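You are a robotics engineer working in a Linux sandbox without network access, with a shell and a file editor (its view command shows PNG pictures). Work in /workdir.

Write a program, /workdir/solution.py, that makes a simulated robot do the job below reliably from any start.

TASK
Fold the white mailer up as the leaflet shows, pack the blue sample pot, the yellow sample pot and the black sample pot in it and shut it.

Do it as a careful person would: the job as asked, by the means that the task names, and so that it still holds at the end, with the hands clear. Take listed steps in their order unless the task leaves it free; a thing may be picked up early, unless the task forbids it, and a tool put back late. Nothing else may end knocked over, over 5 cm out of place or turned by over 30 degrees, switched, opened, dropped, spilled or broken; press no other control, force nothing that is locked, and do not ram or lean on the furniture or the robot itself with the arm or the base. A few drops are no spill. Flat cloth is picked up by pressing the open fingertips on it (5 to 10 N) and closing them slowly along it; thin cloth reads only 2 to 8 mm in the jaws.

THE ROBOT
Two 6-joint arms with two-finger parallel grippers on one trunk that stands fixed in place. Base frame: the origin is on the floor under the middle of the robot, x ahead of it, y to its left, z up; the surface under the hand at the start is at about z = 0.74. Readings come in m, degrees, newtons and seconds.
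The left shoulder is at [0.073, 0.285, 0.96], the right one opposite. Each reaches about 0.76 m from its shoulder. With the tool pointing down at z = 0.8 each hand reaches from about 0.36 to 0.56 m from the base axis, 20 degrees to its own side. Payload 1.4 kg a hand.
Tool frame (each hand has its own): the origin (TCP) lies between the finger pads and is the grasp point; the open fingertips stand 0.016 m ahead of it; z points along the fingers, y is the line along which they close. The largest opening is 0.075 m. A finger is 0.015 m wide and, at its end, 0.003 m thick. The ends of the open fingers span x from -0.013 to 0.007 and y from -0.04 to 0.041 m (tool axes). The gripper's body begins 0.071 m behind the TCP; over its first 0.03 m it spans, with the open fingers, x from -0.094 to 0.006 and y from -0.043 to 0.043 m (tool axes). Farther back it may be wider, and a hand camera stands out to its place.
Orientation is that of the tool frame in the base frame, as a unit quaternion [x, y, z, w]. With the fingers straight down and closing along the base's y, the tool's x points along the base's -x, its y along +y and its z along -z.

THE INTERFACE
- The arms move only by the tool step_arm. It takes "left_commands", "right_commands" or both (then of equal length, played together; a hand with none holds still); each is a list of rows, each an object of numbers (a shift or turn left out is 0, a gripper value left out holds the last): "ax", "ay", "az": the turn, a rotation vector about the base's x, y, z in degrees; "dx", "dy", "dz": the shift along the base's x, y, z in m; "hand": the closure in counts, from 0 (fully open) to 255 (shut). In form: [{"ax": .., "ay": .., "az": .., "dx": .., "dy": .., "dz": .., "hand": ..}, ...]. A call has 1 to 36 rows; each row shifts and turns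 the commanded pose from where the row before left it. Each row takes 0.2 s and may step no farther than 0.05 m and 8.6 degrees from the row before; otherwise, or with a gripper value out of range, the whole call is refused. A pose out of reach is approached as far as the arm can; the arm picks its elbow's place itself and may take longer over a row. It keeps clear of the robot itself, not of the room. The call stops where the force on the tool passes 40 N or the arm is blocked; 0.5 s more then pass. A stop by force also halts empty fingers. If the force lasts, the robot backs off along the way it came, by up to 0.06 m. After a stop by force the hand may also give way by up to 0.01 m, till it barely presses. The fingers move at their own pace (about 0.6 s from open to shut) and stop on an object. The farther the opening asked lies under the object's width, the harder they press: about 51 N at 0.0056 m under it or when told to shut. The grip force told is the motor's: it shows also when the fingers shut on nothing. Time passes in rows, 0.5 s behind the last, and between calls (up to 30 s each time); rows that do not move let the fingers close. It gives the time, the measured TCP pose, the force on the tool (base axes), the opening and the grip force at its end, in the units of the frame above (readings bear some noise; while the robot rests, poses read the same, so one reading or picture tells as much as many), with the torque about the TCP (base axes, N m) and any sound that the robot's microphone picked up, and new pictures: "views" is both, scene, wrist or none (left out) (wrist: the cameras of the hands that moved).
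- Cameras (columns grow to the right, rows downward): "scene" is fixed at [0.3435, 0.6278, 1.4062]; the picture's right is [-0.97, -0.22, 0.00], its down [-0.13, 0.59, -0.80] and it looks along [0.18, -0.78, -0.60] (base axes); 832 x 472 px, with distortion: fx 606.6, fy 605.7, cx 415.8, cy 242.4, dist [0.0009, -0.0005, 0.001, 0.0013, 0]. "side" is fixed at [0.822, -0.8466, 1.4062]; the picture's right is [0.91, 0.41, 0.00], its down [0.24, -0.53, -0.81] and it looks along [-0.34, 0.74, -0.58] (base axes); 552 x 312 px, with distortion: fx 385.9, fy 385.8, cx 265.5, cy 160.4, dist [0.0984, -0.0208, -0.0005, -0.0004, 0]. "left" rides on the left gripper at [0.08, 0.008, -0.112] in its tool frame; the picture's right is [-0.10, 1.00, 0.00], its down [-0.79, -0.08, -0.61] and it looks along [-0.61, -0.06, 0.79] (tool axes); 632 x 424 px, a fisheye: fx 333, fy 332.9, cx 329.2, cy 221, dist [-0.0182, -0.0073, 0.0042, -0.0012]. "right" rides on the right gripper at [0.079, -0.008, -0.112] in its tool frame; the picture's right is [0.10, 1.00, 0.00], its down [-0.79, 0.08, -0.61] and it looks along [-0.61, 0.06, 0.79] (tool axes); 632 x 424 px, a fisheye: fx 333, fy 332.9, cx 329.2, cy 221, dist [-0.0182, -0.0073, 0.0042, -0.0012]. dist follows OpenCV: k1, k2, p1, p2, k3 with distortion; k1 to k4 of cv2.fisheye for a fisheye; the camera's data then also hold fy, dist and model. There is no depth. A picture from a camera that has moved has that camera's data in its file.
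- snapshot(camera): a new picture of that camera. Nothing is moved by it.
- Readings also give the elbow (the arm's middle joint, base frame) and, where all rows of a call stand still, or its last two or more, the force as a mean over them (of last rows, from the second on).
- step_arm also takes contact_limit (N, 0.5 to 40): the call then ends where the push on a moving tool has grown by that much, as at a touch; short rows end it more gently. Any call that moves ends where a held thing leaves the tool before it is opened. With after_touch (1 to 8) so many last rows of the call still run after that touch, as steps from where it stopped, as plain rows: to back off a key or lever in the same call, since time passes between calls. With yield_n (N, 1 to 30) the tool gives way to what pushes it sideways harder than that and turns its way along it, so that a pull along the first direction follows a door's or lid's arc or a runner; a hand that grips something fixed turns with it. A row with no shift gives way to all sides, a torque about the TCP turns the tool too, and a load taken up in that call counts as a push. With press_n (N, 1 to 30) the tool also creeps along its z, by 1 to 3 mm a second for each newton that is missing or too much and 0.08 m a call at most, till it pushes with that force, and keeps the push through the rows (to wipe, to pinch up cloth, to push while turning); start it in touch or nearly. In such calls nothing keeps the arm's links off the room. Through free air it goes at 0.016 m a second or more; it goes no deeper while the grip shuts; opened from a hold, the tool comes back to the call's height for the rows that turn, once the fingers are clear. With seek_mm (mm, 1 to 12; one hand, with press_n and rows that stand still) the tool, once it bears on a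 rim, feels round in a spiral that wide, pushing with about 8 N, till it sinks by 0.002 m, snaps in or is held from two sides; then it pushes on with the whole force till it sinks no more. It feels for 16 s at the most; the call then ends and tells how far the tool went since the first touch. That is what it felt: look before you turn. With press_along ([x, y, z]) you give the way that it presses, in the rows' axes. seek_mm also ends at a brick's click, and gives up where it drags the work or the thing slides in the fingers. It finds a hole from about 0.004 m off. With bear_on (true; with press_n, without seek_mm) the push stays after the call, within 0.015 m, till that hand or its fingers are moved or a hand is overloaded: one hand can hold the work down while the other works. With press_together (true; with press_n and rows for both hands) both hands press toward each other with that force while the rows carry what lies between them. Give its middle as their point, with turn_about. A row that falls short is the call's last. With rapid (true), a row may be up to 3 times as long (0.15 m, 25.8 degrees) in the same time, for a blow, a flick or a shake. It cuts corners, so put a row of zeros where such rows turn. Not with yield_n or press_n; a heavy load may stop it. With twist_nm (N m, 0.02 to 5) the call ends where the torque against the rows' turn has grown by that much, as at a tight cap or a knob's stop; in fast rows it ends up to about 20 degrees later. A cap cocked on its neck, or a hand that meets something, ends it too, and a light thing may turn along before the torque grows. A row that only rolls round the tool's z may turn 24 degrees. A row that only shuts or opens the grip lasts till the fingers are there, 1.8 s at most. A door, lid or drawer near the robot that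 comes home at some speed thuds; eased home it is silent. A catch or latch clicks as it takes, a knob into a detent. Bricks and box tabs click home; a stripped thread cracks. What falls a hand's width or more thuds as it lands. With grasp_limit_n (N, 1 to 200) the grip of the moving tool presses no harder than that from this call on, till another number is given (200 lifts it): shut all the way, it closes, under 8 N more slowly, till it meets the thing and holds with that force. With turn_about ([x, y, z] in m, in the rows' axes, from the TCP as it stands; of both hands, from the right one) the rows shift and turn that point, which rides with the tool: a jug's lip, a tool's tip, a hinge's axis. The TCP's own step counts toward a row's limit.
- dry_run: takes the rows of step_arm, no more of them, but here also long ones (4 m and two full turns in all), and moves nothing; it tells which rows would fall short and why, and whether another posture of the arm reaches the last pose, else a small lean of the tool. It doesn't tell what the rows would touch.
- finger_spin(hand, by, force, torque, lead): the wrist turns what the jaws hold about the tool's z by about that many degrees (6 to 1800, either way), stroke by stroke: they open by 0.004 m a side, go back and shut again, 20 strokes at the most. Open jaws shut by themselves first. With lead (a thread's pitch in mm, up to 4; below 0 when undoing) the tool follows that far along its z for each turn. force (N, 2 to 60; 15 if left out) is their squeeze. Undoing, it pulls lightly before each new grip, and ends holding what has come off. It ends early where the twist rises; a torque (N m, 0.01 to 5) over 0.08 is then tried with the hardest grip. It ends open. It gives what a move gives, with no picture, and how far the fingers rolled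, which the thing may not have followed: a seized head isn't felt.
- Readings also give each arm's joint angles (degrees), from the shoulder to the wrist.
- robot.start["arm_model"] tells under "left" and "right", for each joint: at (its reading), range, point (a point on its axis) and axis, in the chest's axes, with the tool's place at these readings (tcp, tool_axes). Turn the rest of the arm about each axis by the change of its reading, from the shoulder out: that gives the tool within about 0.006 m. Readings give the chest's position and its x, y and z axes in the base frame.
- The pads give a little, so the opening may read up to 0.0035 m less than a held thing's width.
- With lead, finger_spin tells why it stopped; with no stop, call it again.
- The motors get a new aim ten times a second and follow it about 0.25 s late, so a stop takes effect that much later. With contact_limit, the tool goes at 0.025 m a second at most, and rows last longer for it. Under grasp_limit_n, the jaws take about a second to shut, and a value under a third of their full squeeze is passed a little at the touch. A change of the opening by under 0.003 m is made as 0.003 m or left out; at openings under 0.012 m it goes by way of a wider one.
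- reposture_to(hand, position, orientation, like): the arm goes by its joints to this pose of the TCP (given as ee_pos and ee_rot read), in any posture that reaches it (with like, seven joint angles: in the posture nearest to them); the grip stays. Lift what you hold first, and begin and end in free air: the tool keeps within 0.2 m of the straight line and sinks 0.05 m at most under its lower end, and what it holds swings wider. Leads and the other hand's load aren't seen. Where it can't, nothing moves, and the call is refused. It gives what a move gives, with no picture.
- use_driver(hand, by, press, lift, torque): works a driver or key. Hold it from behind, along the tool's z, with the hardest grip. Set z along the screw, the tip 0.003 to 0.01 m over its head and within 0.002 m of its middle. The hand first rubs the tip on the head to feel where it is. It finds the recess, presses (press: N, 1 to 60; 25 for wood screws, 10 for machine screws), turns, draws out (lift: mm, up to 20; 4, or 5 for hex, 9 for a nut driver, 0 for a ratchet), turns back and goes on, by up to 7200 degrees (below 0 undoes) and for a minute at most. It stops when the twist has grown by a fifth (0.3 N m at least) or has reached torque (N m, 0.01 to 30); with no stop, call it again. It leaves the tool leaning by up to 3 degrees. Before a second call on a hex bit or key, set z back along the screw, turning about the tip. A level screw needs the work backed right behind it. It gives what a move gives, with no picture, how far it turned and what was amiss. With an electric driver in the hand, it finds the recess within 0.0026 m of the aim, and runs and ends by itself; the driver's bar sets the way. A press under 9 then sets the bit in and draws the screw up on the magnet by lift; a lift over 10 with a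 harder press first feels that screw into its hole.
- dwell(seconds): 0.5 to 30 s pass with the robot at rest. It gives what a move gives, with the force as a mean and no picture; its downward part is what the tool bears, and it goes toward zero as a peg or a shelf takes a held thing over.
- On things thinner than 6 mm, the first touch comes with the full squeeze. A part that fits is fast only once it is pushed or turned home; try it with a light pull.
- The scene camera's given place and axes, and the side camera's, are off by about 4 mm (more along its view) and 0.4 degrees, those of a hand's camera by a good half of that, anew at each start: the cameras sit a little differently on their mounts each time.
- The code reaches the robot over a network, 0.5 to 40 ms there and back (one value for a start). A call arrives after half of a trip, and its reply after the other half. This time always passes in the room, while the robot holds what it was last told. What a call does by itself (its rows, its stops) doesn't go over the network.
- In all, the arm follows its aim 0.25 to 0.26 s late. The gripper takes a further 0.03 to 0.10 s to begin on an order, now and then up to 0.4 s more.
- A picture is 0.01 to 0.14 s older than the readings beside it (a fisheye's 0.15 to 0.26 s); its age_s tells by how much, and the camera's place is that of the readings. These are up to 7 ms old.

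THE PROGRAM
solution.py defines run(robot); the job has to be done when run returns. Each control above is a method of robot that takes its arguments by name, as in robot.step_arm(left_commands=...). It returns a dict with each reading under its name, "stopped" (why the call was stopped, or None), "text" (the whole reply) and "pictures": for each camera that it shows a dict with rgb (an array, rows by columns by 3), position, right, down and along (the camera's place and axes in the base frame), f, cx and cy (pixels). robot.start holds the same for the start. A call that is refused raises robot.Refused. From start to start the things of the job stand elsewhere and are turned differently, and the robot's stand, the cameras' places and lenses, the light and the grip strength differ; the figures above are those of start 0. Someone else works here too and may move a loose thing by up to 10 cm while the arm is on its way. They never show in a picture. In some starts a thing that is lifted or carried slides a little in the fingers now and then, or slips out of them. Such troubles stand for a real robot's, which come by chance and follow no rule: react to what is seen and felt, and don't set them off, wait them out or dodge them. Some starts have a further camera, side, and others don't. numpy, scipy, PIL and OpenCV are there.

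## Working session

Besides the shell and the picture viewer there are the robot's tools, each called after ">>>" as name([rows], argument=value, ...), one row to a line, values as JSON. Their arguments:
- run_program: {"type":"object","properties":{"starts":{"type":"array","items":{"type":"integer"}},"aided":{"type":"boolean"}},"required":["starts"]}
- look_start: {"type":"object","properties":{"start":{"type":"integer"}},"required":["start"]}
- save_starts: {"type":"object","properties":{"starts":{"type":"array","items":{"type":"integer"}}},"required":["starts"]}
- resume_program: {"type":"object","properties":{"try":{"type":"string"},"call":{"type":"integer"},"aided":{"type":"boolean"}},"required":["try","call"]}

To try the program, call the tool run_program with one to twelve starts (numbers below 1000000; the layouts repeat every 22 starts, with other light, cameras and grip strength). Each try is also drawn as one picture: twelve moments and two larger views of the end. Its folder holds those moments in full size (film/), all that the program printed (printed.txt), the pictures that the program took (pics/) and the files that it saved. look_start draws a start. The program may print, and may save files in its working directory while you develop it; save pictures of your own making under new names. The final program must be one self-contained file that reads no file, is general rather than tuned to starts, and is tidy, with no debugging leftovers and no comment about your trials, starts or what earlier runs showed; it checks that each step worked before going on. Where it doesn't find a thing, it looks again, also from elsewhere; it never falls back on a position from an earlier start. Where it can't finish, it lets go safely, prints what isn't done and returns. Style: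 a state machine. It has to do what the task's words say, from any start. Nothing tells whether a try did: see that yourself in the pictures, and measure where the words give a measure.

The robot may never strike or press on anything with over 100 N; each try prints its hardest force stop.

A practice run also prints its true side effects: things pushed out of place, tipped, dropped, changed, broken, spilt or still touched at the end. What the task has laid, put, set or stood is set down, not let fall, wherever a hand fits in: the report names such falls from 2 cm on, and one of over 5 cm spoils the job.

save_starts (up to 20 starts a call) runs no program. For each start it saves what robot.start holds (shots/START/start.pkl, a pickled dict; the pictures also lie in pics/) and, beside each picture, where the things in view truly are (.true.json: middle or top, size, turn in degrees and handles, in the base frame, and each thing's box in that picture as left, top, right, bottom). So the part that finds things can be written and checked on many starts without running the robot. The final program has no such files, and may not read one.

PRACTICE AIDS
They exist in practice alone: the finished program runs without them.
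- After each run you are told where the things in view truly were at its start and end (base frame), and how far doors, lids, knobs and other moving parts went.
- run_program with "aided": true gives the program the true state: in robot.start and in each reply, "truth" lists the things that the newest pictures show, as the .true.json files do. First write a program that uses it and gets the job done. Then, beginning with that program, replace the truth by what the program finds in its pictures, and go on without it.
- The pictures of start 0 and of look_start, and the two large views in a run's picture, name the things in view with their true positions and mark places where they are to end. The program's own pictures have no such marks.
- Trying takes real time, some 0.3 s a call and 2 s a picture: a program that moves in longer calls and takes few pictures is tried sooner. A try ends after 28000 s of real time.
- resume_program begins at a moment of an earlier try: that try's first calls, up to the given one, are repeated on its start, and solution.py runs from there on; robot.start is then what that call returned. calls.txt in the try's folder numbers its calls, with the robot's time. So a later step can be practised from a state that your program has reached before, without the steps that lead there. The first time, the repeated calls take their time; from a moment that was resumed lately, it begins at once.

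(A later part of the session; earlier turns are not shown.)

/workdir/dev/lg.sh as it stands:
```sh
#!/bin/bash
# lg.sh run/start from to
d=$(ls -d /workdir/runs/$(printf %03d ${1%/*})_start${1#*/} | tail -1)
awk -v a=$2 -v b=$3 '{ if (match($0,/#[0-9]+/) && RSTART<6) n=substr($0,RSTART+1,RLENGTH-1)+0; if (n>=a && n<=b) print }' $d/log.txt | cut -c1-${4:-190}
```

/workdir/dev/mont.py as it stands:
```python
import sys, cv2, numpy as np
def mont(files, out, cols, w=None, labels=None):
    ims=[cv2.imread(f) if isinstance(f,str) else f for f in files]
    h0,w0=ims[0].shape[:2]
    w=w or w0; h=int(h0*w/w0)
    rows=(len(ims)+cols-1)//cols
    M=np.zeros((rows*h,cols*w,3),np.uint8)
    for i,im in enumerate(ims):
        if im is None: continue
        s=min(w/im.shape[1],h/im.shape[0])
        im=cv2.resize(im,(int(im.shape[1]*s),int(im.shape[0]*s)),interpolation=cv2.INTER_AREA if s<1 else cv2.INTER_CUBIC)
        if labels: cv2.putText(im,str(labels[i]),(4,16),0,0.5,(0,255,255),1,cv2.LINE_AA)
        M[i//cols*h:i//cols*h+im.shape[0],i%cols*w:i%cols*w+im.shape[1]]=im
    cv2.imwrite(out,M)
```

```bash
cd /workdir && cat src/p4_job.py | sed -n 520,980p
```

```text
            self.mailer = refine(pictures, mailer, [30, 30, 0.1, 0.001, 0.001, 0.2], {},
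                                 (24, 16, 10, 6, 4, 2, 2))[0]
            share, count = support(pictures, self.mailer)
            if share > 0.6 and count > 150:
                self.expect(dict.fromkeys(HINGES, 0.0), self.box)
                return 'calibrate'
        raise Stuck('the mailer was not found')

    def calibrate(self):
        """Learns where the hands truly are from their cameras' views of the blank."""
        fixed = [0.01] * 3 + [1e-4] * 3
        for hand in HANDS:
            arm, m, good = self.bot.arms[hand], -SIDE[hand], 0
            arm.forget()
            targets = [way(WORLD, (x, m * y, z), tool(m * heading, pitch, m * roll), OPEN * (k % 2))
                       for k, (x, y, z, heading, pitch, roll) in enumerate(CALIBRATION)]
            views = [self.viewpoint(hand, np.array([390, 90 * m * k])) for k in (-1, 0, 1)]
            for target in views + targets:
                self.bot.move(hand, target, PAUSE, PAUSE)
                picture = self.bot.picture(hand)
                for reaches in ((12, 8, 5, 3, 2, 2), (45, 30, 30, 20, 12, 8, 5, 3, 2, 2)):
                    mailer, twists, remaining = refine([picture], self.mailer, fixed,
                                                       dict.fromkeys(HINGES, 0.3), reaches)
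                    share, count = support([picture], mailer)
                    if share > 0.85 and count > 40:
                        arm.learn(self.bot.camera_effects(hand), twists[0], remaining[0])
                        good += 1
                        break
            self.park(hand)
            if good < 7:
                return 'survey'
        before = self.box
        self.look()
        shift = before.twist_to(self.box)
        unmoved = np.linalg.norm(shift[:3]) < 4 and abs(np.degrees(shift[5])) < 1.2
        return 'clear_pots' if unmoved else 'survey'

    def clear_pots(self):
        """Sets aside one pot that stands where the blank or the hands will pass."""
        self.find_pots()
        for colour in sorted(self.pots, key=lambda colour: self.pots[colour][0]):
            place = self.pots[colour]
            if self.out_of_the_way(np.r_[place, TABLE], colour):
                continue
            points = Table.POINTS
            good = (self.out_of_the_way(points, colour, 12) & (self.table.room > 35)
                    & (points[..., 1] * place[1] > 0) & (stretch(points) < span(15)))
            for other in self.pots.keys() - {colour}:
                good &= np.linalg.norm(points[..., :2] - self.pots[other], axis=-1) > 78
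            if not good.any():
                continue
            goal = min(points[good][:, :2], key=lambda p: np.hypot(p[0] - 585, abs(p[1]) - 395))
            hand = nearer_hand(place)
            heading, pitch = self.bearing(hand, goal, 15)
            axes = tool(heading, max(pitch, self.pick(hand, colour, max(pitch - TILT, 15))))

            def over(height, step=None):
                return way(WORLD, (*goal, CAP + height), axes, step=step, lever=GRASP)

            self.carry(hand, Way(Frame((0, 0, 40)) @ self.bot.pose(hand)), over(40))
            self.carry(hand, over(-1, step=10))
            self.carrying = None
            self.bot.move(hand, jaws(OPEN), PAUSE, over(80), squeeze=FULL)
            return 'clear_pots'
        return 'turn_blank'

    def turn_blank(self):
        """Slides the blank sideways on, so that one hand reaches each of its ends."""
        self.look()
        path = self.sweep()
        error = self.box.twist_to(path[-1])
        if np.linalg.norm(error[:3]) > 18 or abs(np.degrees(error[5])) > 7:
            self.slide(path)
            return 'turn_blank'
        self.first = self.hand = 'right' if self.box.yaw > 0 else 'left'
        return 'raise_front_wall'

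    def raise_front_wall(self):
        m = -SIDE[self.first]
        self.crease('front wall', self.first, ((-61.5, 35 * m), 180, -90 * m), 62.8,
                    to=143, enough=78, pitch=20, hold=SETTLE)
        return 'face_mailer'

    def face_mailer(self):
        """Tows the mailer round by its front wall till that faces the robot."""
        hand, m, box = self.first, -SIDE[self.first], self.box
        goal = self.workplace(-75 * m) @ Frame(R=rz(3 * m))
        error = box.twist_to(goal)
        if np.linalg.norm(error[:3]) < 25 and abs(np.degrees(error[5])) < 9:
            return 'fold_back_ear'
        corner = np.array([-61.5, -70 * m, 38])

        def at(pose, height=0, opening=None, step=None):
            return way(pose, corner + [0, 0, height], tool(-90 * m), opening, step=step)

        self.park(OTHER[hand])
        self.bot.move(hand, at(box, 70, 40), at(box, step=15))
        self.grip_card(hand, 'front wall')
        self.bot.move(hand, *[at(box.toward(goal, share, corner))
                              for share in np.linspace(0, 1, 7)[1:]], step=15, turn=5)
        self.bot.move(hand, jaws(30), PAUSE, at(goal, 70))
        self.expect(pose=goal)
        self.look()
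        return 'face_mailer'

    def fold_back_ear(self):
        m = SIDE[self.hand]
        self.crease(self.hand + ' back ear', self.hand, ((88, 90 * m), 90 * m, 0), 56,
                    to=143, enough=76, pitch=23, hold=SETTLE)
        return 'fold_front_ear'

    def fold_front_ear(self):
        hand, m, hinge = self.hand, SIDE[self.hand], self.hand + ' front ear'
        if self.visits['fold_front_ear', hand] > 1:
            self.look({hinge: (0, 110)})
        start, box = self.angle(hinge) + 8, self.box
        if start > 86:
            return 'crease_side_flap'

        def at(angle, height=34, opening=None, behind=0):
            place = np.array([-61.5, 90 * m]) + polar(m * (90 - angle + behind), 36)
            axes = tool(m * (90 - angle), np.interp(angle, [60, 150], [0, 25]))
            return way(box, (*place, height), axes, opening)

        self.hold_front_wall(OTHER[hand])
        self.bot.move(hand, at(start, 110, 40, 18), at(start, behind=18)._replace(step=15))
        self.bot.move(hand, at(start, opening=0), PAUSE, PAUSE, squeeze=FULL)
        if self.bot.width(hand) < 0.8:
            raise Setback('the ear is not in the jaws')
        self.bot.move(hand, *[at(angle) for angle in np.linspace(start, 150, 12)[1:]])
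        self.bot.wait(SETTLE)
        self.bot.move(hand, *[at(angle) for angle in np.linspace(150, 86, 5)[1:]],
                      jaws(24), PAUSE, at(86, 110))
        self.expect({hinge: 86})
        return 'fold_front_ear'

    def crease_side_flap(self):
        """Tips the mailer to get a finger under a side flap, and breaks that one's creases."""
        hand, holder, m = self.hand, OTHER[self.hand], SIDE[self.hand]
        outer, top = hand + ' outer wall', hand + ' wall top'
        if self.visits['crease_side_flap', hand] > 1:
            self.look({outer: (0, 75), top: (0, 60)})
        if self.angle(outer) > 30:
            return 'shift_mailer'
        self.hold_front_wall(holder)
        box = self.box
        cut = Cut(box, (-35, 93.2 * m), 90 * m, 0, 10)

        def push(outer, top, inner, lean, force=0, radius=32):
            return cut.way(on_inner_wall(outer, top, inner, radius, 4), lean,
                           push=polar(outer + top + inner + 90, force))

        def wall(height, push=None, step=None):
            return self.at_front_wall(box, holder, height, push=push, step=step)

        self.bot.both({hand: [cut.way((150, 110), 30, jaws=0), cut.way((152, 30), 50),
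                              cut.way((146, 9), 50)], holder: [wall(74, step=8)]})
        self.bot.move(hand, cut.way((116, 8), 50), step=10)
        self.bot.both({hand: [push(angle, 0, 0, 50, 0, radius)
                              for angle, radius in ((8, 42), (14, 38), (20, 34), (26, 32))],
                       holder: [wall(62), wall(50), wall(38), wall(38, (0, 0, -11))]})
        self.bot.move(hand, push(40, 5, 4, 50, 1), push(55, 6, 5, 42, 1), push(72, 6, 5, 32, 1),
                      push(90, 7, 6, 22, 2), step=12)
        for angles, force in (((20, 12), 4), ((40, 10), 4), ((62, 9), 3)):
            self.bot.move(hand, push(90, *angles, 20, force), step=6)
        self.bot.move(hand, push(85, 40, 0, 20), push(65, 30, 0, 30), push(45, 25, 0, 35),
                      push(25, 25, 0, 35, radius=42), cut.way((185, 130), 30))
        self.bot.move(holder, wall(38))
        self.expect({outer: 46, top: 20})
        self.park(hand)
        return 'crease_side_flap'

    def shift_mailer(self):
        """Tows the mailer over to the other hand's side, or to the middle when both are done."""
        holder, m, last = OTHER[self.hand], -SIDE[self.hand], self.hand != self.first
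        goal = self.workplace(15 * m, 370) if last else self.workplace(90 * m)
        self.hold_front_wall(holder)
        self.park(self.hand)
        self.bot.move(holder, self.at_front_wall(goal, holder, 38), step=15)
        self.bot.move(holder, jaws(30), PAUSE, self.at_front_wall(goal, holder, 110))
        self.holding.clear()
        self.expect(pose=goal)
        self.hand = holder
        return 'raise_back_wall' if last else 'fold_back_ear'

    def raise_back_wall(self):
        """Raises the back wall by its ears, hand over hand, and holds it upright."""
        self.look({'back wall': (0, 90)})
        box, start = self.box, max(self.angle('back wall'), 0)
        first, holder = self.hand, OTHER[self.hand]

        def ear(hand, angle, pitch, opening=None, back=0, press=0, splay=0, step=None):
            x, z = on_flap(angle, 27) + polar(angle + 90, 34) + polar(90 + pitch, back)
            corner = box @ Frame((61.5, 90 * SIDE[hand], 0), rz(-splay * SIDE[hand]))
            return way(corner, (x, 0, z), tool(0, pitch), opening, (0, 0, -press), step)

        def take(hand, angle, pitch):
            self.bot.move(hand, ear(hand, angle, pitch + 9, 35, 80),
                          ear(hand, angle, pitch, step=15))
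            self.grip_card(hand, 'ear')
            self.holding.add(hand)

        if start < 40:
            self.park(holder)
            take(first, start, start)
            self.bot.move(first, *[ear(first, angle, angle, press=2)
                                   for angle in np.linspace(start, 44, 5)[1:]], turn=5)
            start = 44
        take(holder, start, start - 47)
        if first in self.holding:
            self.bot.move(first, jaws(30), PAUSE, ear(first, 44, 35, back=70))
            self.holding.discard(first)
        self.park(first)
        path, goal = [], on_table(392, 0, 0)
        # The ear ends splayed, which leaves room for the other wrist.
        for share, press, splay in ((0.25, 3, 0), (0.5, 4, 2), (0.75, 6, 6), (1, 10, 10)):
            angle, box = start + (92 - start) * share, self.box.toward(goal, share)
            path.append(ear(holder, angle, min(angle - 47, 42), press=press, splay=splay))
        self.bot.move(holder, *path, turn=5)
        self.expect({'back wall': 90}, goal)
        return 'roll_side'

    def roll_side(self):
        """Rolls a side flap over the ears and down inside, and stays astride it."""
        hand, m = self.hand, SIDE[self.hand]
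        if not self.holding:
            if not self.latched:
                return 'raise_back_wall'
            self.look()
            self.hold_side_wall(OTHER[hand])
        self.look({hand + ' outer wall': (20, 90)})
        self.bot.clicks = 0
        cut = Cut(self.box, (-24, 93.2 * m), 90 * m, 0, 20)

        def push(outer, top, inner, lean, gap=0, force=0):
            point = on_inner_wall(outer, top, inner, 35, CARD / 2 if gap else 4)
            return cut.way(point, lean, -1, gap, gap, polar(outer + top + inner + 90, force))

        if hand in self.rolled:
            # The flap has sprung back curled: stand it up between the open jaws.
            self.bot.move(hand, cut.way((64, 120), 0, 1, OPEN, OPEN), cut.way((64, 52), 0, 1, OPEN),
                          squeeze=FULL)
            self.bot.move(hand, cut.way((2, 52), 0, 1, OPEN), cut.way((2, 56), 25, 1, OPEN),
                          cut.way((2, 56), 25, 1, 44, 44), step=10, turn=5)
        else:
            self.bot.move(hand, cut.way((185, 130), 35, jaws=0), push(28, 25, 0, 40), squeeze=FULL)
            self.bot.move(hand, push(45, 28, 0, 40), push(65, 32, 2, 35), push(88, 40, 4, 30, 0, 1),
                          step=12)
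            self.bot.move(hand, push(90, 58, 8, 12, 40, 1.5), push(90, 88, 10, 0, 64, 2),
                          push(90, 95, 25, 0, 60, 3), step=6, turn=4)
        self.rolled.add(hand)
        self.expect({hand + ' wall top': 50, hand + ' inner wall': 62})
        self.bot.move(hand, push(90, 95, 42, 0, 44, 2), step=6, turn=4)
        self.bot.move(hand, *[cut.way((8, z), 0, 1, gap, gap, (0, -3))
                              for z, gap in ((24, 40), (7, 38))], step=6)
        self.bot.move(hand, *[cut.way((u, z), 0, 1, gap, gap) for u, z, gap in (
            (4, 8, 30), (2, 12, 24), (2.5, 18, 16))], PAUSE, step=6)
        return 'latch_side'

    def latch_side(self):
        """Pinches the double wall and drags it down till both tabs click."""
        hand, m = self.hand, SIDE[self.hand]
        if not self.holding:
            return 'roll_side'
        cut = Cut(self.box, (-24, 93.2 * m), 90 * m, 0, 20)
        for squeeze in (11, 14, 8, 18, 6):
            self.bot.grip(hand, squeeze)
            u, z = cut.locate(self.bot.pose(hand))
            # Rocking makes the outer pad slip, so that the inner one draws the tabs down.
            self.bot.move(hand, *[
                cut.way((u, z - drop), 0, push=(0, -press), pitch=pitch)
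                for drop, press, pitch in ((5, 10, 20), (8, 15, 13), (10, 16, 21), (11, 16, 14))],
                step=5, turn=3)
            self.bot.move(hand, cut.way((u, cut.locate(self.bot.pose(hand))[1] + 4), 0))
            if self.bot.clicks >= 2:
                break
            self.bot.move(hand, jaws(14), PAUSE, cut.way((u, 28), 0), squeeze=FULL)
        self.bot.move(hand, jaws(26), PAUSE, cut.way((u, 110), 0), squeeze=FULL)
        if self.bot.clicks < 2:
            raise Setback('the tabs did not click home')
        angles = {hand + ' outer wall': 90, hand + ' wall top': 85, hand + ' inner wall': 95,
                  hand + ' front ear': 90, hand + ' back ear': 90,
                  'front wall': 90, 'back wall': 90}
        self.expect(angles)
        self.fast |= angles.keys()
        self.latched.append(hand)
        self.park(hand)
        self.release(OTHER[hand])
        self.hand = OTHER[hand]
        return 'roll_side' if len(self.latched) < 2 else 'pack_pots'

    def pack_pots(self):
        """Puts the next pot in."""
        pictures, box = self.look(), self.box
        points = grid(-90, 90, -115, 115, 1.5, POT_HEIGHT + CARD) - WORLD.p
        inside = (abs(points[..., :2]) < [45, 70]).all(-1)
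        self.packed = [colour for colour in POTS
                       if find_pot(pictures, colour, box @ points, 1.5, inside)[1] > 0.12]
        if len(self.packed) == len(POTS):
            return 'take_lid'
        colour = next(colour for colour in POTS if colour not in self.packed)
        if colour not in self.pots:
            self.find_pots()
        self.park(*HANDS)
        hand, (x, y, heading, pitch) = nearer_hand(self.pots[colour]), BERTHS[colour]
        pitch = max(pitch, self.pick(hand, colour, pitch) - TILT)

        def at(height, y=y, back=0, step=None):
            return way(box, (x - back, y, CAP + CARD + height), tool(heading, pitch), step=step,
                       lever=GRASP)

        beside, above = at(78, 230 * SIDE[hand], 10), at(78, back=4)
        self.carry(hand, Way(Frame((0, 0, 40)) @ self.bot.pose(hand)), beside)
        self.carry(hand, above, at(30, back=4, step=15))
        self.carry(hand, at(8, back=3, step=8), at(-1, step=4))
        self.carrying = None
        self.bot.move(hand, jaws(50), PAUSE, at(30, back=2, step=10), above, at(100, back=30),
                      squeeze=FULL)
        return 'pack_pots'

    def take_lid(self):
        """Takes hold of the lid with the right hand."""
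        self.look({'lid': (-15, min(self.angle('lid') + 30, 90)), 'right wing': (0, 110),
                   'left wing': (0, 110)})
        lid = self.lid
        if self.angle('lid') > 66:
            return 'shut_lid'
        self.park(*HANDS)
        if self.angle('right wing') > 25:
            self.pinch_wings(lid, *HANDS)
            return 'check_wings'
        self.bot.move('right', astride_lid(lid, 'right', 46.5, 175, 30, 30, up=90),
                      astride_lid(lid, 'right', 46.5, 145, 30),
                      astride_lid(lid, 'right', 46.5, 64, 30)._replace(step=20))
        self.grip_lid('right')
        return 'fold_wings'

    def fold_wings(self):
        """Folds each wing while the other hand holds the lid."""
        if not self.holding:
            return 'take_lid'
        for hand in HANDS:
            if hand in self.holding:
                self.leave_lid(hand)
            if self.angle(hand + ' wing') < 25:
                self.bend_wing(hand)
            self.pinch_wings(self.held_lid(OTHER[hand]), hand)
        return 'check_wings'

    def check_wings(self):
        """Leaves the lid to the right hand, and sees that both wings are folded."""
        if not self.holding:
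            return 'take_lid'
        # A deeper or higher grip would stand in the tuck flap's way.
        grip = astride_lid(self.held_lid('left'), 'right', 51, 62, 14, up=66)
        self.bot.move('right', jaws(14), PAUSE, grip, PAUSE, step=8, squeeze=FULL)
        self.bot.make_up('right', grip)
        self.grip_lid('right')
        self.leave_lid('left')
        self.swing_lid(under(self.held_lid('right')), 0)
        self.expect({'left wing': 103})
        self.look({'right wing': (0, 175), 'left wing': (0, 115)})
        self.lid_in['right'] = self.bot.pose('right').inv() @ self.lid
        if self.angle('right wing') > 150 and self.angle('left wing') > 88:
            return 'tuck_in'
        self.park('left')
        return 'fold_wings'

    def tuck_in(self):
        """Lowers the lid, bends the tuck flap behind the front wall and lets the wall keep it."""
        if not self.holding:
            return 'take_lid'
        box, bias = on_table(440, 50, 12), np.zeros(3)
        grip = self.lid_in['right'].inv()

        def on_tuck_flap(lid, angle, off=3, radius=34):
            x, z = np.array([61.5, 184]) + polar(90 + angle, radius) + polar(angle, off)
            return lid @ (x, -35, z)

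        def stage(shut, angle, pitch, force=0, off=3, radius=34):
            lid = lowered(box, shut)
            point, pose = on_tuck_flap(lid, angle, off, radius), lid @ grip
            push = -force * lid.R @ np.insert(polar(angle), 1, 0)
            brace = -(push @ box.R[:, 0]) * box.R[:, 0]
            return (way(Frame(), point + bias, box.R @ tool(0, pitch), 0, push),
                    Way(pose, force=brace, lever=pose.inv() @ point))

        def advance(*stages):
            left, right = zip(*[stage(*values) for values in stages])
            self.bot.both({'left': left, 'right': right}, step=12)
            error = (on_tuck_flap(self.held_lid('right'), stages[-1][1])
                     - self.bot.pose('left') @ TIP)
            bias[:] += error - (error @ box.R[:, 1]) * box.R[:, 1]
            if np.linalg.norm(bias) > 45:
                raise Setback('the tuck flap does not bend')

        self.park('left')
        self.bot.move('right', *[Way(lowered(self.box.toward(box, share), self.angle('lid')) @ grip)
                                 for share in (0.33, 0.67, 1)], step=12)
        self.swing_lid(box, 58)
        self.expect({'tuck flap': 45})
        self.bot.move('left', way(box, (-70, 140, 190), tool(0, 10), 0),
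                      stage(57, 0, 10, off=30)[0], stage(57, 0, 10)[0]._replace(step=10))
        advance((57, 20, 12, 1.2), (57, 40, 15, 2))
        advance((57, 60, 20, 2.6), (57, 80, 30, 3.3), (57, 100, 40, 4.5))
        for _ in range(2):
            advance((57, 125, 50, 5))
        advance((63, 125, 50, 5), (69, 121, 50, 5))
        bias[:] = 0
        advance((70, 100, 50, 1), (70, 95, 50, 0, 18, 29))
        self.expect({'lid': 69, 'tuck flap': 103}, under(self.held_lid('right')))
        return 'shut_lid'

    def shut_lid(self):
        """Takes the lid over with a fingertip and presses it home."""
        box = self.box

        def on_lid(shut, off=0, press=0, step=None):
            return way(Frame(), lowered(box, shut) @ (63 + off, 0, LID_HINGE[2] + 98),
                       box.R @ tool(0, 15), 0, (0, 0, -press), step)

        if self.holding:
            self.bot.move('left', way(box, (-75, 0, 125), tool(0, 30)), on_lid(70, 15),
                          on_lid(70, press=1.5, step=6))
            self.leave_lid('right', 49, 36)
        else:
            self.bot.move('left', on_lid(self.angle('lid'), 50), on_lid(self.angle('lid'), 10))
        self.bot.move('left', *[on_lid(shut, press=2) for shut in (75, 80, 85)],
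                      on_lid(90, press=8), step=5)
        self.bot.wait(SETTLE)
        self.bot.move('left', on_lid(90), on_lid(90, 20), on_lid(90, 70), step=10)
        self.expect({'lid': 90, 'tuck flap': 90, 'left wing': 100, 'right wing': 100})
        return 'check'

    def check(self):
        """Sees that the lid stays down with the wings inside, and presses it again if in doubt."""
        self.bot.wait(SETTLE)
        self.look({'lid': (30, 93), 'left wing': (-36, 102), 'right wing': (-36, 102)})
        self.park(*HANDS)
        if self.angle('lid') < 66:
            self.expect({'tuck flap': 55})
            return 'take_lid'
        if min(self.angle(hand + ' wing') for hand in HANDS) < 0:
            raise Stuck('a wing has stayed outside')
        enough = 86 if self.visits['check', self.hand] == 1 else 79
        return 'done' if self.angle('lid') > enough else 'shut_lid'


def run(robot):
    job = Job(robot)
    try:
        job.run()
        print('The mailer is folded, packed and shut.')
    except (Stuck, robot.Refused) as reason:
        print(f'Not done, from the step {job.state} on: {reason}.')
        job.let_go()
```

```bash
cd /workdir && dev/lg.sh 102/69 316 396 230
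```

```text
   #316 r(-62 -269 159) o(-0 15 0.4) e(1 -2 -1) F(2 -1 1) w74.7
#316 t=546 real=887 == crease_side_flap right
   #317 r(-83 -149 187) o(59 28 0.2) e(3 -2 -3) F(0 -1 0) w74.7
  #319 look (390 -90 0) moved(-1 3 -0) sup 0.94 err[-0.5  0.2 -0.2] row 48/47 rwt 21/20
#319 t=549 real=895 == shift_mailer right
   #320 r(-60 -269 157) o(0 15 0.3) e(1 1 -3) F(-4 3 -1) w74.7
   #321 l(-81 162 40) o(-91 30 0.7) e(1 -4 2) F(1 -1 -0) w2.6
   #322 l(-84 167 108) o(-90 30 -0.3) e(-2 0 -2) F(-0 -0 -2) w29.6
#322 t=555 real=906 == raise_back_wall left
   #323 l(-88 147 187) o(-60 28 -0.2) e(-3 0 -3) F(-2 -0 -2) w75.1 r(-85 -152 186) o(59 28 0.6) e(0 -4 -4) F(-0 0 -0) w74.7
  #325 look (372 10 -1) moved(2 -5 -1) sup 0.87 err[-1.5  0.7  0.1] bw 0/0
   #326 r(-38 -369 159) o(1 15 0.5) e(-1 1 -1) F(-2 0 0) w74.7
   #327 l(85 86 37) o(-0 1 0.0) e(-3 -2 1) F(-11 5 -0) w35.2
   #328 l(86 86 38) o(0 1 -0.2) e(-2 -3 2) F(-3 1 0) w2.2
   #329 l(54 87 45) o(-0 44 -0.3) e(6 -6 9) F(0 -1 7) w2.2
   #330 r(57 -91 45) o(-0 -3 -0.1) e(-0 -1 1) F(-7 -2 1) w34.8
   #331 r(58 -91 46) o(0 -2 -0.0) e(0 -1 1) F(-0 -0 1) w2.2
   #332 l(13 93 100) o(-0 35 0.4) e(-4 3 -2) F(-1 2 -2) w30.0
   #333 l(-48 348 160) o(1 15 0.2) e(-3 -1 -0) F(1 -0 -0) w74.7
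   #334 r(45 -103 13) o(12 41 0.1) e(40 26 31) F(2 3 3) w5.6
#334 t=578 real=948 == roll_side left
   #335 l(-90 148 190) o(-60 28 -0.3) e(-5 1 0) F(-1 0 -1) w74.7
  #338 look (370 -7 6) moved(-22 -7 6) sup 0.53 err[-2.3  1.2  0.9] bw 81/62 low 44/44
  MISFIT bw 81/62 
   #339 l(-26 178 65) o(-1 21 -39.9) e(-3 1 3) F(-1 1 2) w0.0
   #340 l(-30 74 98) o(0 20 -29.8) e(-4 4 -0) F(-2 3 -0) w0.0
   #341 l(-30 76 60) o(-1 20 -2.1) e(4 -24 21) F(-2 1 9) w59.9
   #342 l(-28 72 58) o(-1 21 -2.8) e(4 -23 25) F(0 -2 13) w44.0
   #343 l(-29 71 51) o(-1 20 -2.6) e(3 -13 50) F(-6 6 30) w39.6
   #344 l(-26 71 55) o(1 20 -4.3) e(-1 -14 37) F(-5 5 23) w32.6
#344 t=597 real=989 == latch_side left
   #345 l(-26 70 56) o(1 20 -4.5) e(-1 -15 38) F(-4 5 22) w33.7 g15
   #346 l(-27 71 56) o(1 14 0.0) e(22 -24 47) F(-2 3 23) w33.7 g15
   #347 l(-27 75 68) o(-0 20 1.1) e(-3 5 7) F(3 -1 3) w14.4 g3
   #348 l(-26 75 65) o(-0 21 0.9) e(-2 5 37) F(-3 2 24) w14.4 g0
   #349 l(-26 74 65) o(-1 21 0.9) e(-2 4 37) F(-5 5 22) w12.2 g18
   #350 l(-27 76 65) o(-0 15 0.7) e(23 -21 45) F(-2 2 22) w11.5 g12
   #351 l(-26 77 70) o(-0 20 1.1) e(-1 3 1) F(0 0 1) w0.0 g36
   #352 l(-25 70 67) o(-1 21 -0.1) e(-0 -3 39) F(-4 2 24) w14.1 g1
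   #353 l(-21 72 67) o(-1 22 0.3) e(4 -0 39) F(-5 4 22) w0.0 g4
   #354 l(-23 73 66) o(-0 16 0.7) e(26 -23 45) F(-3 4 23) w0.0 g3
   #355 l(-21 77 71) o(0 21 0.7) e(3 4 -0) F(3 -3 0) w0.0 g3
   #356 l(-21 74 66) o(-0 22 -0.1) e(3 2 37) F(-2 3 22) w13.7 g0
   #357 l(-20 72 66) o(-1 22 -0.6) e(4 0 38) F(-4 5 22) w10.4 g20
   #358 l(-21 73 66) o(-0 16 0.2) e(28 -23 46) F(-2 2 23) w0.0 g46
   #359 l(-21 74 71) o(0 21 0.2) e(3 1 1) F(2 1 -2) w0.0 g45
   #360 l(-20 69 67) o(-1 22 -1.3) e(4 -3 39) F(-2 1 23) w14.4 g1
   #361 l(-15 67 67) o(-1 23 -1.5) e(9 -5 39) F(-5 3 21) w0.0 g10
   #362 l(-17 66 66) o(0 17 -0.1) e(31 -25 45) F(1 1 21) w0.0 g10
   #363 l(-20 69 72) o(0 21 0.1) e(3 2 2) F(5 -3 -1) w0.0 g9
   #364 l(-20 59 67) o(-1 23 -1.9) e(5 -7 38) F(-4 1 21) w14.1 g0
   #365 l(-28 70 108) o(-0 20 0.1) e(-4 3 -2) F(1 -1 -3) w26.3 g0
latch_side: the tabs did not click home
   #366 l(-52 71 162) o(-1 20 -0.1) e(-4 2 -2) F(0 1 -2) w52.2 g0
   #367 l(-55 72 162) o(-1 20 -0.1) e(-3 1 -0) F(1 -2 1) w52.2 g0
   #368 l(-6 371 161) o(-6 15 -0.3) e(-3 1 1) F(-5 -1 -2) w75.1 g0
  #369 anchor left 
   #370 r(-0 -98 56) o(5 41 -0.2) e(2 1 -1) F(4 1 -2) w28.1 g0
   #371 r(-3 -99 125) o(5 40 -0.4) e(-2 -1 -3) F(-2 -2 -4) w28.1 g0
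   #372 r(-75 -346 158) o(-6 15 0.0) e(-1 1 -2) F(-4 3 -2) w75.1 g0
  #373 anchor right 
#373 t=664 real=1092 == latch_side left
#373 t=664 real=1092 == roll_side left
#373 t=664 real=1092 == raise_back_wall left
   #374 l(-72 158 189) o(-65 27 -0.3) e(-2 3 -1) F(-1 2 0) w75.1 r(-101 -140 188) o(54 27 0.3) e(-1 -1 -1) F(0 -1 -0) w75.1
   #378 l(-85 192 229) o(-65 28 0.0) e(1 0 -1) F(1 -1 -1) w75.1 r(-123 -169 228) o(54 27 0.3) e(-0 1 -2) F(-1 0 -2) w75.1
   #382 l(-88 227 268) o(-66 28 -0.0) e(0 0 -1) F(-1 -1 -1) w75.1 r(-131 -203 269) o(54 28 0.1) e(0 1 -1) F(-1 0 -1) w75.1
raise_back_wall: the mailer was not found
   #386 l(-99 253 321) o(-65 28 0.8) e(-0 0 -0) F(2 -1 2) w75.1
   #387 l(-99 252 322) o(-65 28 0.8) e(-0 -0 0) F(1 -1 2) w75.1
   #388 l(-3 368 162) o(-6 15 0.1) e(-0 -1 1) F(-3 0 -1) w75.1
  #389 anchor left 
   #390 r(-145 -225 322) o(53 28 -2.9) e(1 1 -1) F(2 -3 3) w75.1
   #391 r(-145 -224 322) o(53 29 -3.2) e(0 0 0) F(0 -1 0) w75.1
   #392 r(-77 -345 160) o(-5 15 0.4) e(-2 2 0) F(-4 1 0) w75.1
  #393 anchor right 
#393 t=715 real=1169 == raise_back_wall left
   #394 l(-70 157 188) o(-65 28 -0.1) e(-1 1 -2) F(-3 1 -2) w75.1 r(-101 -141 189) o(54 27 0.4) e(-2 -2 -1) F(0 -0 -1) w75.1
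```

```bash
cd /workdir && for s in 56 75 66 67 68 69 70 71 72 73 74 84; do echo "-- $s"; n=$(grep -n '== roll_side' runs/102_start$s/log.txt | head -1 | cut -d: -f1); sed -n "$((n-5)),$((n+3))p" runs/102_start$s/log.txt | grep -v '==' | grep -E 'look|MISFIT|w[0-9]\.[0-9]' | cut -c1-150; done; ls runs/102_start69/pics | awk -F_ '$1>=325 && $1<=382' | tr '\n' ' '; ls runs/102_start69/film
```

```text
-- 56
   #364 l(57 87 48) o(-0 -2 -0.5) e(-1 -2 3) F(4 -3 0) w2.1
   #367 l(44 93 27) o(-11 42 -1.2) e(41 -32 46) F(-4 -0 15) w2.0
  #370 look (391 -8 -3) moved(-1 -8 -3) sup 0.73 err[ 1.2  0.9 -0.1] lbe 88/82 row 44/44
   #371 r(-25 -179 64) o(0 20 40.1) e(-1 -2 2) F(1 -1 1) w0.0
-- 75
   #298 l(57 89 45) o(-0 -3 0.2) e(-0 -1 1) F(-2 2 1) w2.1
   #301 l(42 97 25) o(-12 41 -1.4) e(41 -32 41) F(1 -0 18) w2.1
  #304 look (391 -7 -1) moved(-1 -7 -1) sup 0.81 err[-1.5 -0.9  0. ] row 44/44
   #305 r(-24 -179 61) o(-0 20 40.4) e(0 -1 -2) F(1 -2 2) w0.0
-- 66
   #300 l(60 89 49) o(0 -3 -0.0) e(2 -1 4) F(-3 0 1) w2.1
   #303 l(51 92 32) o(-11 43 -1.8) e(47 -35 51) F(-5 2 19) w2.1
  #306 look (398 -12 -1) moved(6 -12 -1) sup 0.69 err[ 0.1 -0.5 -0.1] lbe 92/80 low 46/26 row 45/44
  MISFIT low 46/26 
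-- 67
   #299 l(58 90 45) o(0 -3 -0.3) e(1 -0 0) F(-3 1 0) w2.0
   #302 l(47 93 29) o(-11 43 -1.1) e(44 -32 47) F(-2 0 15) w2.0
  #305 look (390 -4 -4) moved(-2 -4 -4) sup 0.77 err[ 1.1 -2.9 -0.4] row 44/44
   #306 r(-25 -180 66) o(1 20 40.3) e(-1 -2 4) F(0 -3 3) w0.0
-- 68
   #362 l(59 89 44) o(-0 -3 0.0) e(2 -1 -1) F(-3 1 0) w2.0
   #365 l(49 94 26) o(-11 43 -1.2) e(48 -33 42) F(-2 1 16) w2.0
  #368 look (390 -3 -4) moved(-2 -3 -4) sup 0.70 err[ 1.8 -4.2 -0.4] row 43/42
   #369 r(-24 -175 64) o(1 20 40.0) e(1 2 1) F(-0 -1 2) w0.0
-- 69
   #331 r(58 -91 46) o(0 -2 -0.0) e(0 -1 1) F(-0 -0 1) w2.2
   #334 r(45 -103 13) o(12 41 0.1) e(40 26 31) F(2 3 3) w5.6
  #338 look (370 -7 6) moved(-22 -7 6) sup 0.53 err[-2.3  1.2  0.9] bw 81/62 low 44/44
  MISFIT bw 81/62 
-- 70
   #308 r(59 -90 46) o(0 -2 -0.1) e(1 -0 1) F(-2 0 0) w2.2
   #311 r(52 -94 28) o(12 43 1.2) e(45 31 47) F(-3 0 15) w2.2
  #315 look (394 4 1) moved(2 4 1) sup 0.56 err[1.6 3.9 0.5] low 44/44 row 43/28
  MISFIT row 43/28 
-- 71
   #317 r(60 -88 45) o(-0 -2 0.3) e(3 2 0) F(-1 -1 0) w2.0
   #320 r(50 -91 32) o(13 43 2.1) e(45 37 53) F(-4 0 17) w2.0
  #324 look (393 15 1) moved(1 15 1) sup 0.57 err[3.1 0.4 0. ] low 45/44 rfe 77/85 rbe 85/79 row 45/24
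  MISFIT row 45/24 
-- 72
   #319 l(55 90 46) o(0 -3 -0.0) e(-2 0 2) F(-2 -0 -1) w2.2
   #322 l(76 94 26) o(-12 43 -1.5) e(40 -33 46) F(-3 -2 13) w2.2
  #325 look (390 -5 -4) moved(-2 -5 -4) sup 0.78 err[-0.3 -0.6 -0. ] lbe 93/83 row 44/43
   #326 r(-23 -179 66) o(0 21 39.9) e(0 -1 4) F(-3 0 2) w0.0
-- 73
   #361 r(59 -88 45) o(-0 -3 -0.1) e(2 2 -0) F(-2 1 0) w1.9
   #364 r(47 -95 29) o(12 42 1.2) e(47 34 43) F(-6 -3 18) w1.9
  #367 look (394 9 0) moved(2 9 0) sup 0.68 err[-1.6  1.3  0.2] low 45/44 rbe 88/79 row 45/25
  MISFIT row 45/25 
-- 74
   #348 l(61 90 45) o(0 -3 -0.3) e(3 -0 -0) F(-2 -0 0) w2.2
   #351 l(46 95 29) o(-11 43 -1.0) e(47 -33 45) F(-5 0 20) w2.2
  #354 look (389 -5 -3) moved(-3 -5 -3) sup 0.70 err[-0.5 -3.8 -0.1] lbe 93/82 low 44/31 row 44/44
  MISFIT low 44/31 
-- 84
   #313 r(57 -87 48) o(0 -3 0.3) e(0 2 3) F(-1 0 -0) w2.2
   #316 r(46 -93 30) o(12 43 1.4) e(43 35 48) F(-4 -1 16) w2.2
  #319 look (391 9 4) moved(-1 9 4) sup 0.76 err[-0.6  0.1  0.4] low 45/44 rbe 88/83
   #320 l(-22 178 63) o(-0 21 -40.1) e(1 0 1) F(-1 1 2) w0.0
334_left.json 334_left.png 335_right.json 335_right.png 345_left.json 345_left.png 346_right.json 346_right.png 358_left.json 358_left.png 359_right.json 359_right.png 365_left.json 365_left.png 366_right.json 366_right.png 377_left.json 377_left.png 378_right.json 378_right.png 379_scene.json 379_scene.png 00_0s.png
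01_76s.png
02_145s.png
03_194s.png
04_378s.png
05_581s.png
06_715s.png
07_774s.png
08_880s.png
09_936s.png
10_990s.png
11_1048s.png
```

```bash
cd /workdir && ls runs/102_start69/pics | grep png | tail -42 | tr '\n' ' '; cat dev/sv.py | head -40; sed -n 325,345p runs/102_start69/calls.txt | cut -c1-260
```

```text
464_left.png 465_right.png 466_scene.png 468_left.png 469_right.png 470_scene.png 481_left.png 482_right.png 483_scene.png 485_left.png 486_right.png 487_scene.png 489_left.png 490_right.png 491_scene.png 501_left.png 502_right.png 503_scene.png 505_left.png 506_right.png 507_scene.png 509_left.png 510_right.png 511_scene.png 521_left.png 522_right.png 523_scene.png 525_left.png 526_right.png 527_scene.png 529_left.png 530_right.png 531_scene.png 541_left.png 542_right.png 543_scene.png 545_left.png 546_right.png 547_scene.png 549_left.png 550_right.png 551_scene.png "sv.py RUN n0[-n1] ... [-t true|fit|model|none] : montage of saved shots"
import sys,pickle,glob
import numpy as np
exec(open('/workdir/src/p1_geometry.py').read()+open('/workdir/src/p2_vision.py').read())
np.set_printoptions(precision=1,suppress=True,linewidth=200)
sys.path.insert(0,'/workdir/dev')
from mont import mont
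def rundir(r):
    n,_,s=r.partition('/'); return sorted(glob.glob(f'/workdir/runs/{int(n):03d}_start{s or "*"}'))[-1]
def shots(r): return pickle.load(open(rundir(r)+'/shots2.pkl','rb'))
def pic(s):
    L=dict(s['lens'],rgb=cv2.imdecode(s['lens']['rgb'],1)); return Picture(L,Frame(*s['pose']),s['pivot'],s['spread'],s['obstacles'])
def ml(t): return t and Mailer(Frame(t[0],t[1]),t[2])
def overlay(p,m,reach=2):
    im=p.lens['rgb'][...,::-1].copy()
    if m is None: return im
    P,pan,g,f=p.measure(m,reach)
    for q,x in zip(p.project(P),f): cv2.circle(im,tuple((q*16).astype(int)),16,(0,255,0) if abs(x)<1.5 else (0,0,255),-1,cv2.LINE_AA,4)
    return im
if __name__=='__main__':
    import argparse
    a=argparse.ArgumentParser(); a.add_argument('run'); a.add_argument('ns',nargs='*'); a.add_argument('-t',default='none'); a.add_argument('-c',type=int,default=2); a.add_argument('-w',type=int,default=632); a.add_argument('-k',default=''); a.add_argument('-z',default='')
    a=a.parse_args(); S=shots(a.run); R=[[int(v) for v in (n.split('-')*2)[:2]] for n in a.ns]
    ims=[];lab=[]
    for i,s in enumerate(S):
        if any(l<=s['n']<=h for l,h in R) and (not a.k or s['cam'] in a.k.split(',')):
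            p=pic(s); m=None
            if a.t=='fit': m=ml(next((x['fit'] for x in S[i:i+10] if 'fit' in x),None))
            elif a.t!='none': m=ml(s[a.t])
            im=overlay(p,m)
            if a.z:
                M=ml(s['model']); z=[float(v) for v in a.z.split(',')]; c=p.project(M.pose@np.array(z[:3])); w=z[3]
                im=cv2.getRectSubPix(im,(int(w),int(w*.7)),tuple(map(float,c)))
            ims.append(im); lab.append(f"{s['n']} {s['cam']}")
    print(lab); mont(ims,'/workdir/dev/m1.png',a.c,a.w,lab)
325 557.6 s snapshot
326 560.1 s step_arm
327 563.7 s step_arm
328 564.7 s step_arm
329 567.4 s step_arm
330 571.2 s step_arm
331 572.1 s step_arm
332 573.8 s step_arm
333 575.8 s step_arm
334 578.5 s step_arm
335 580.8 s step_arm
336 580.9 s snapshot
337 580.9 s snapshot
338 581.2 s snapshot
339 586.1 s step_arm
340 589.0 s step_arm
341 592.2 s step_arm
342 593.1 s step_arm
343 595.1 s step_arm
344 596.8 s step_arm
345 602.3 s step_arm
```

View /workdir/runs/102_start69/film/05_581s.png

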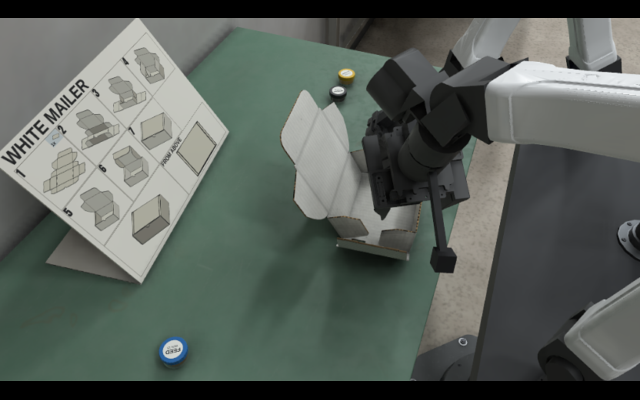

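```bash
cd /workdir && python3 dev/sv.py 102/69 324-325 336-338 376-377 -c 3 -w 560
```

```text
['324 left', '325 right', '336 left', '337 right', '338 scene', '376 right', '377 scene']
```

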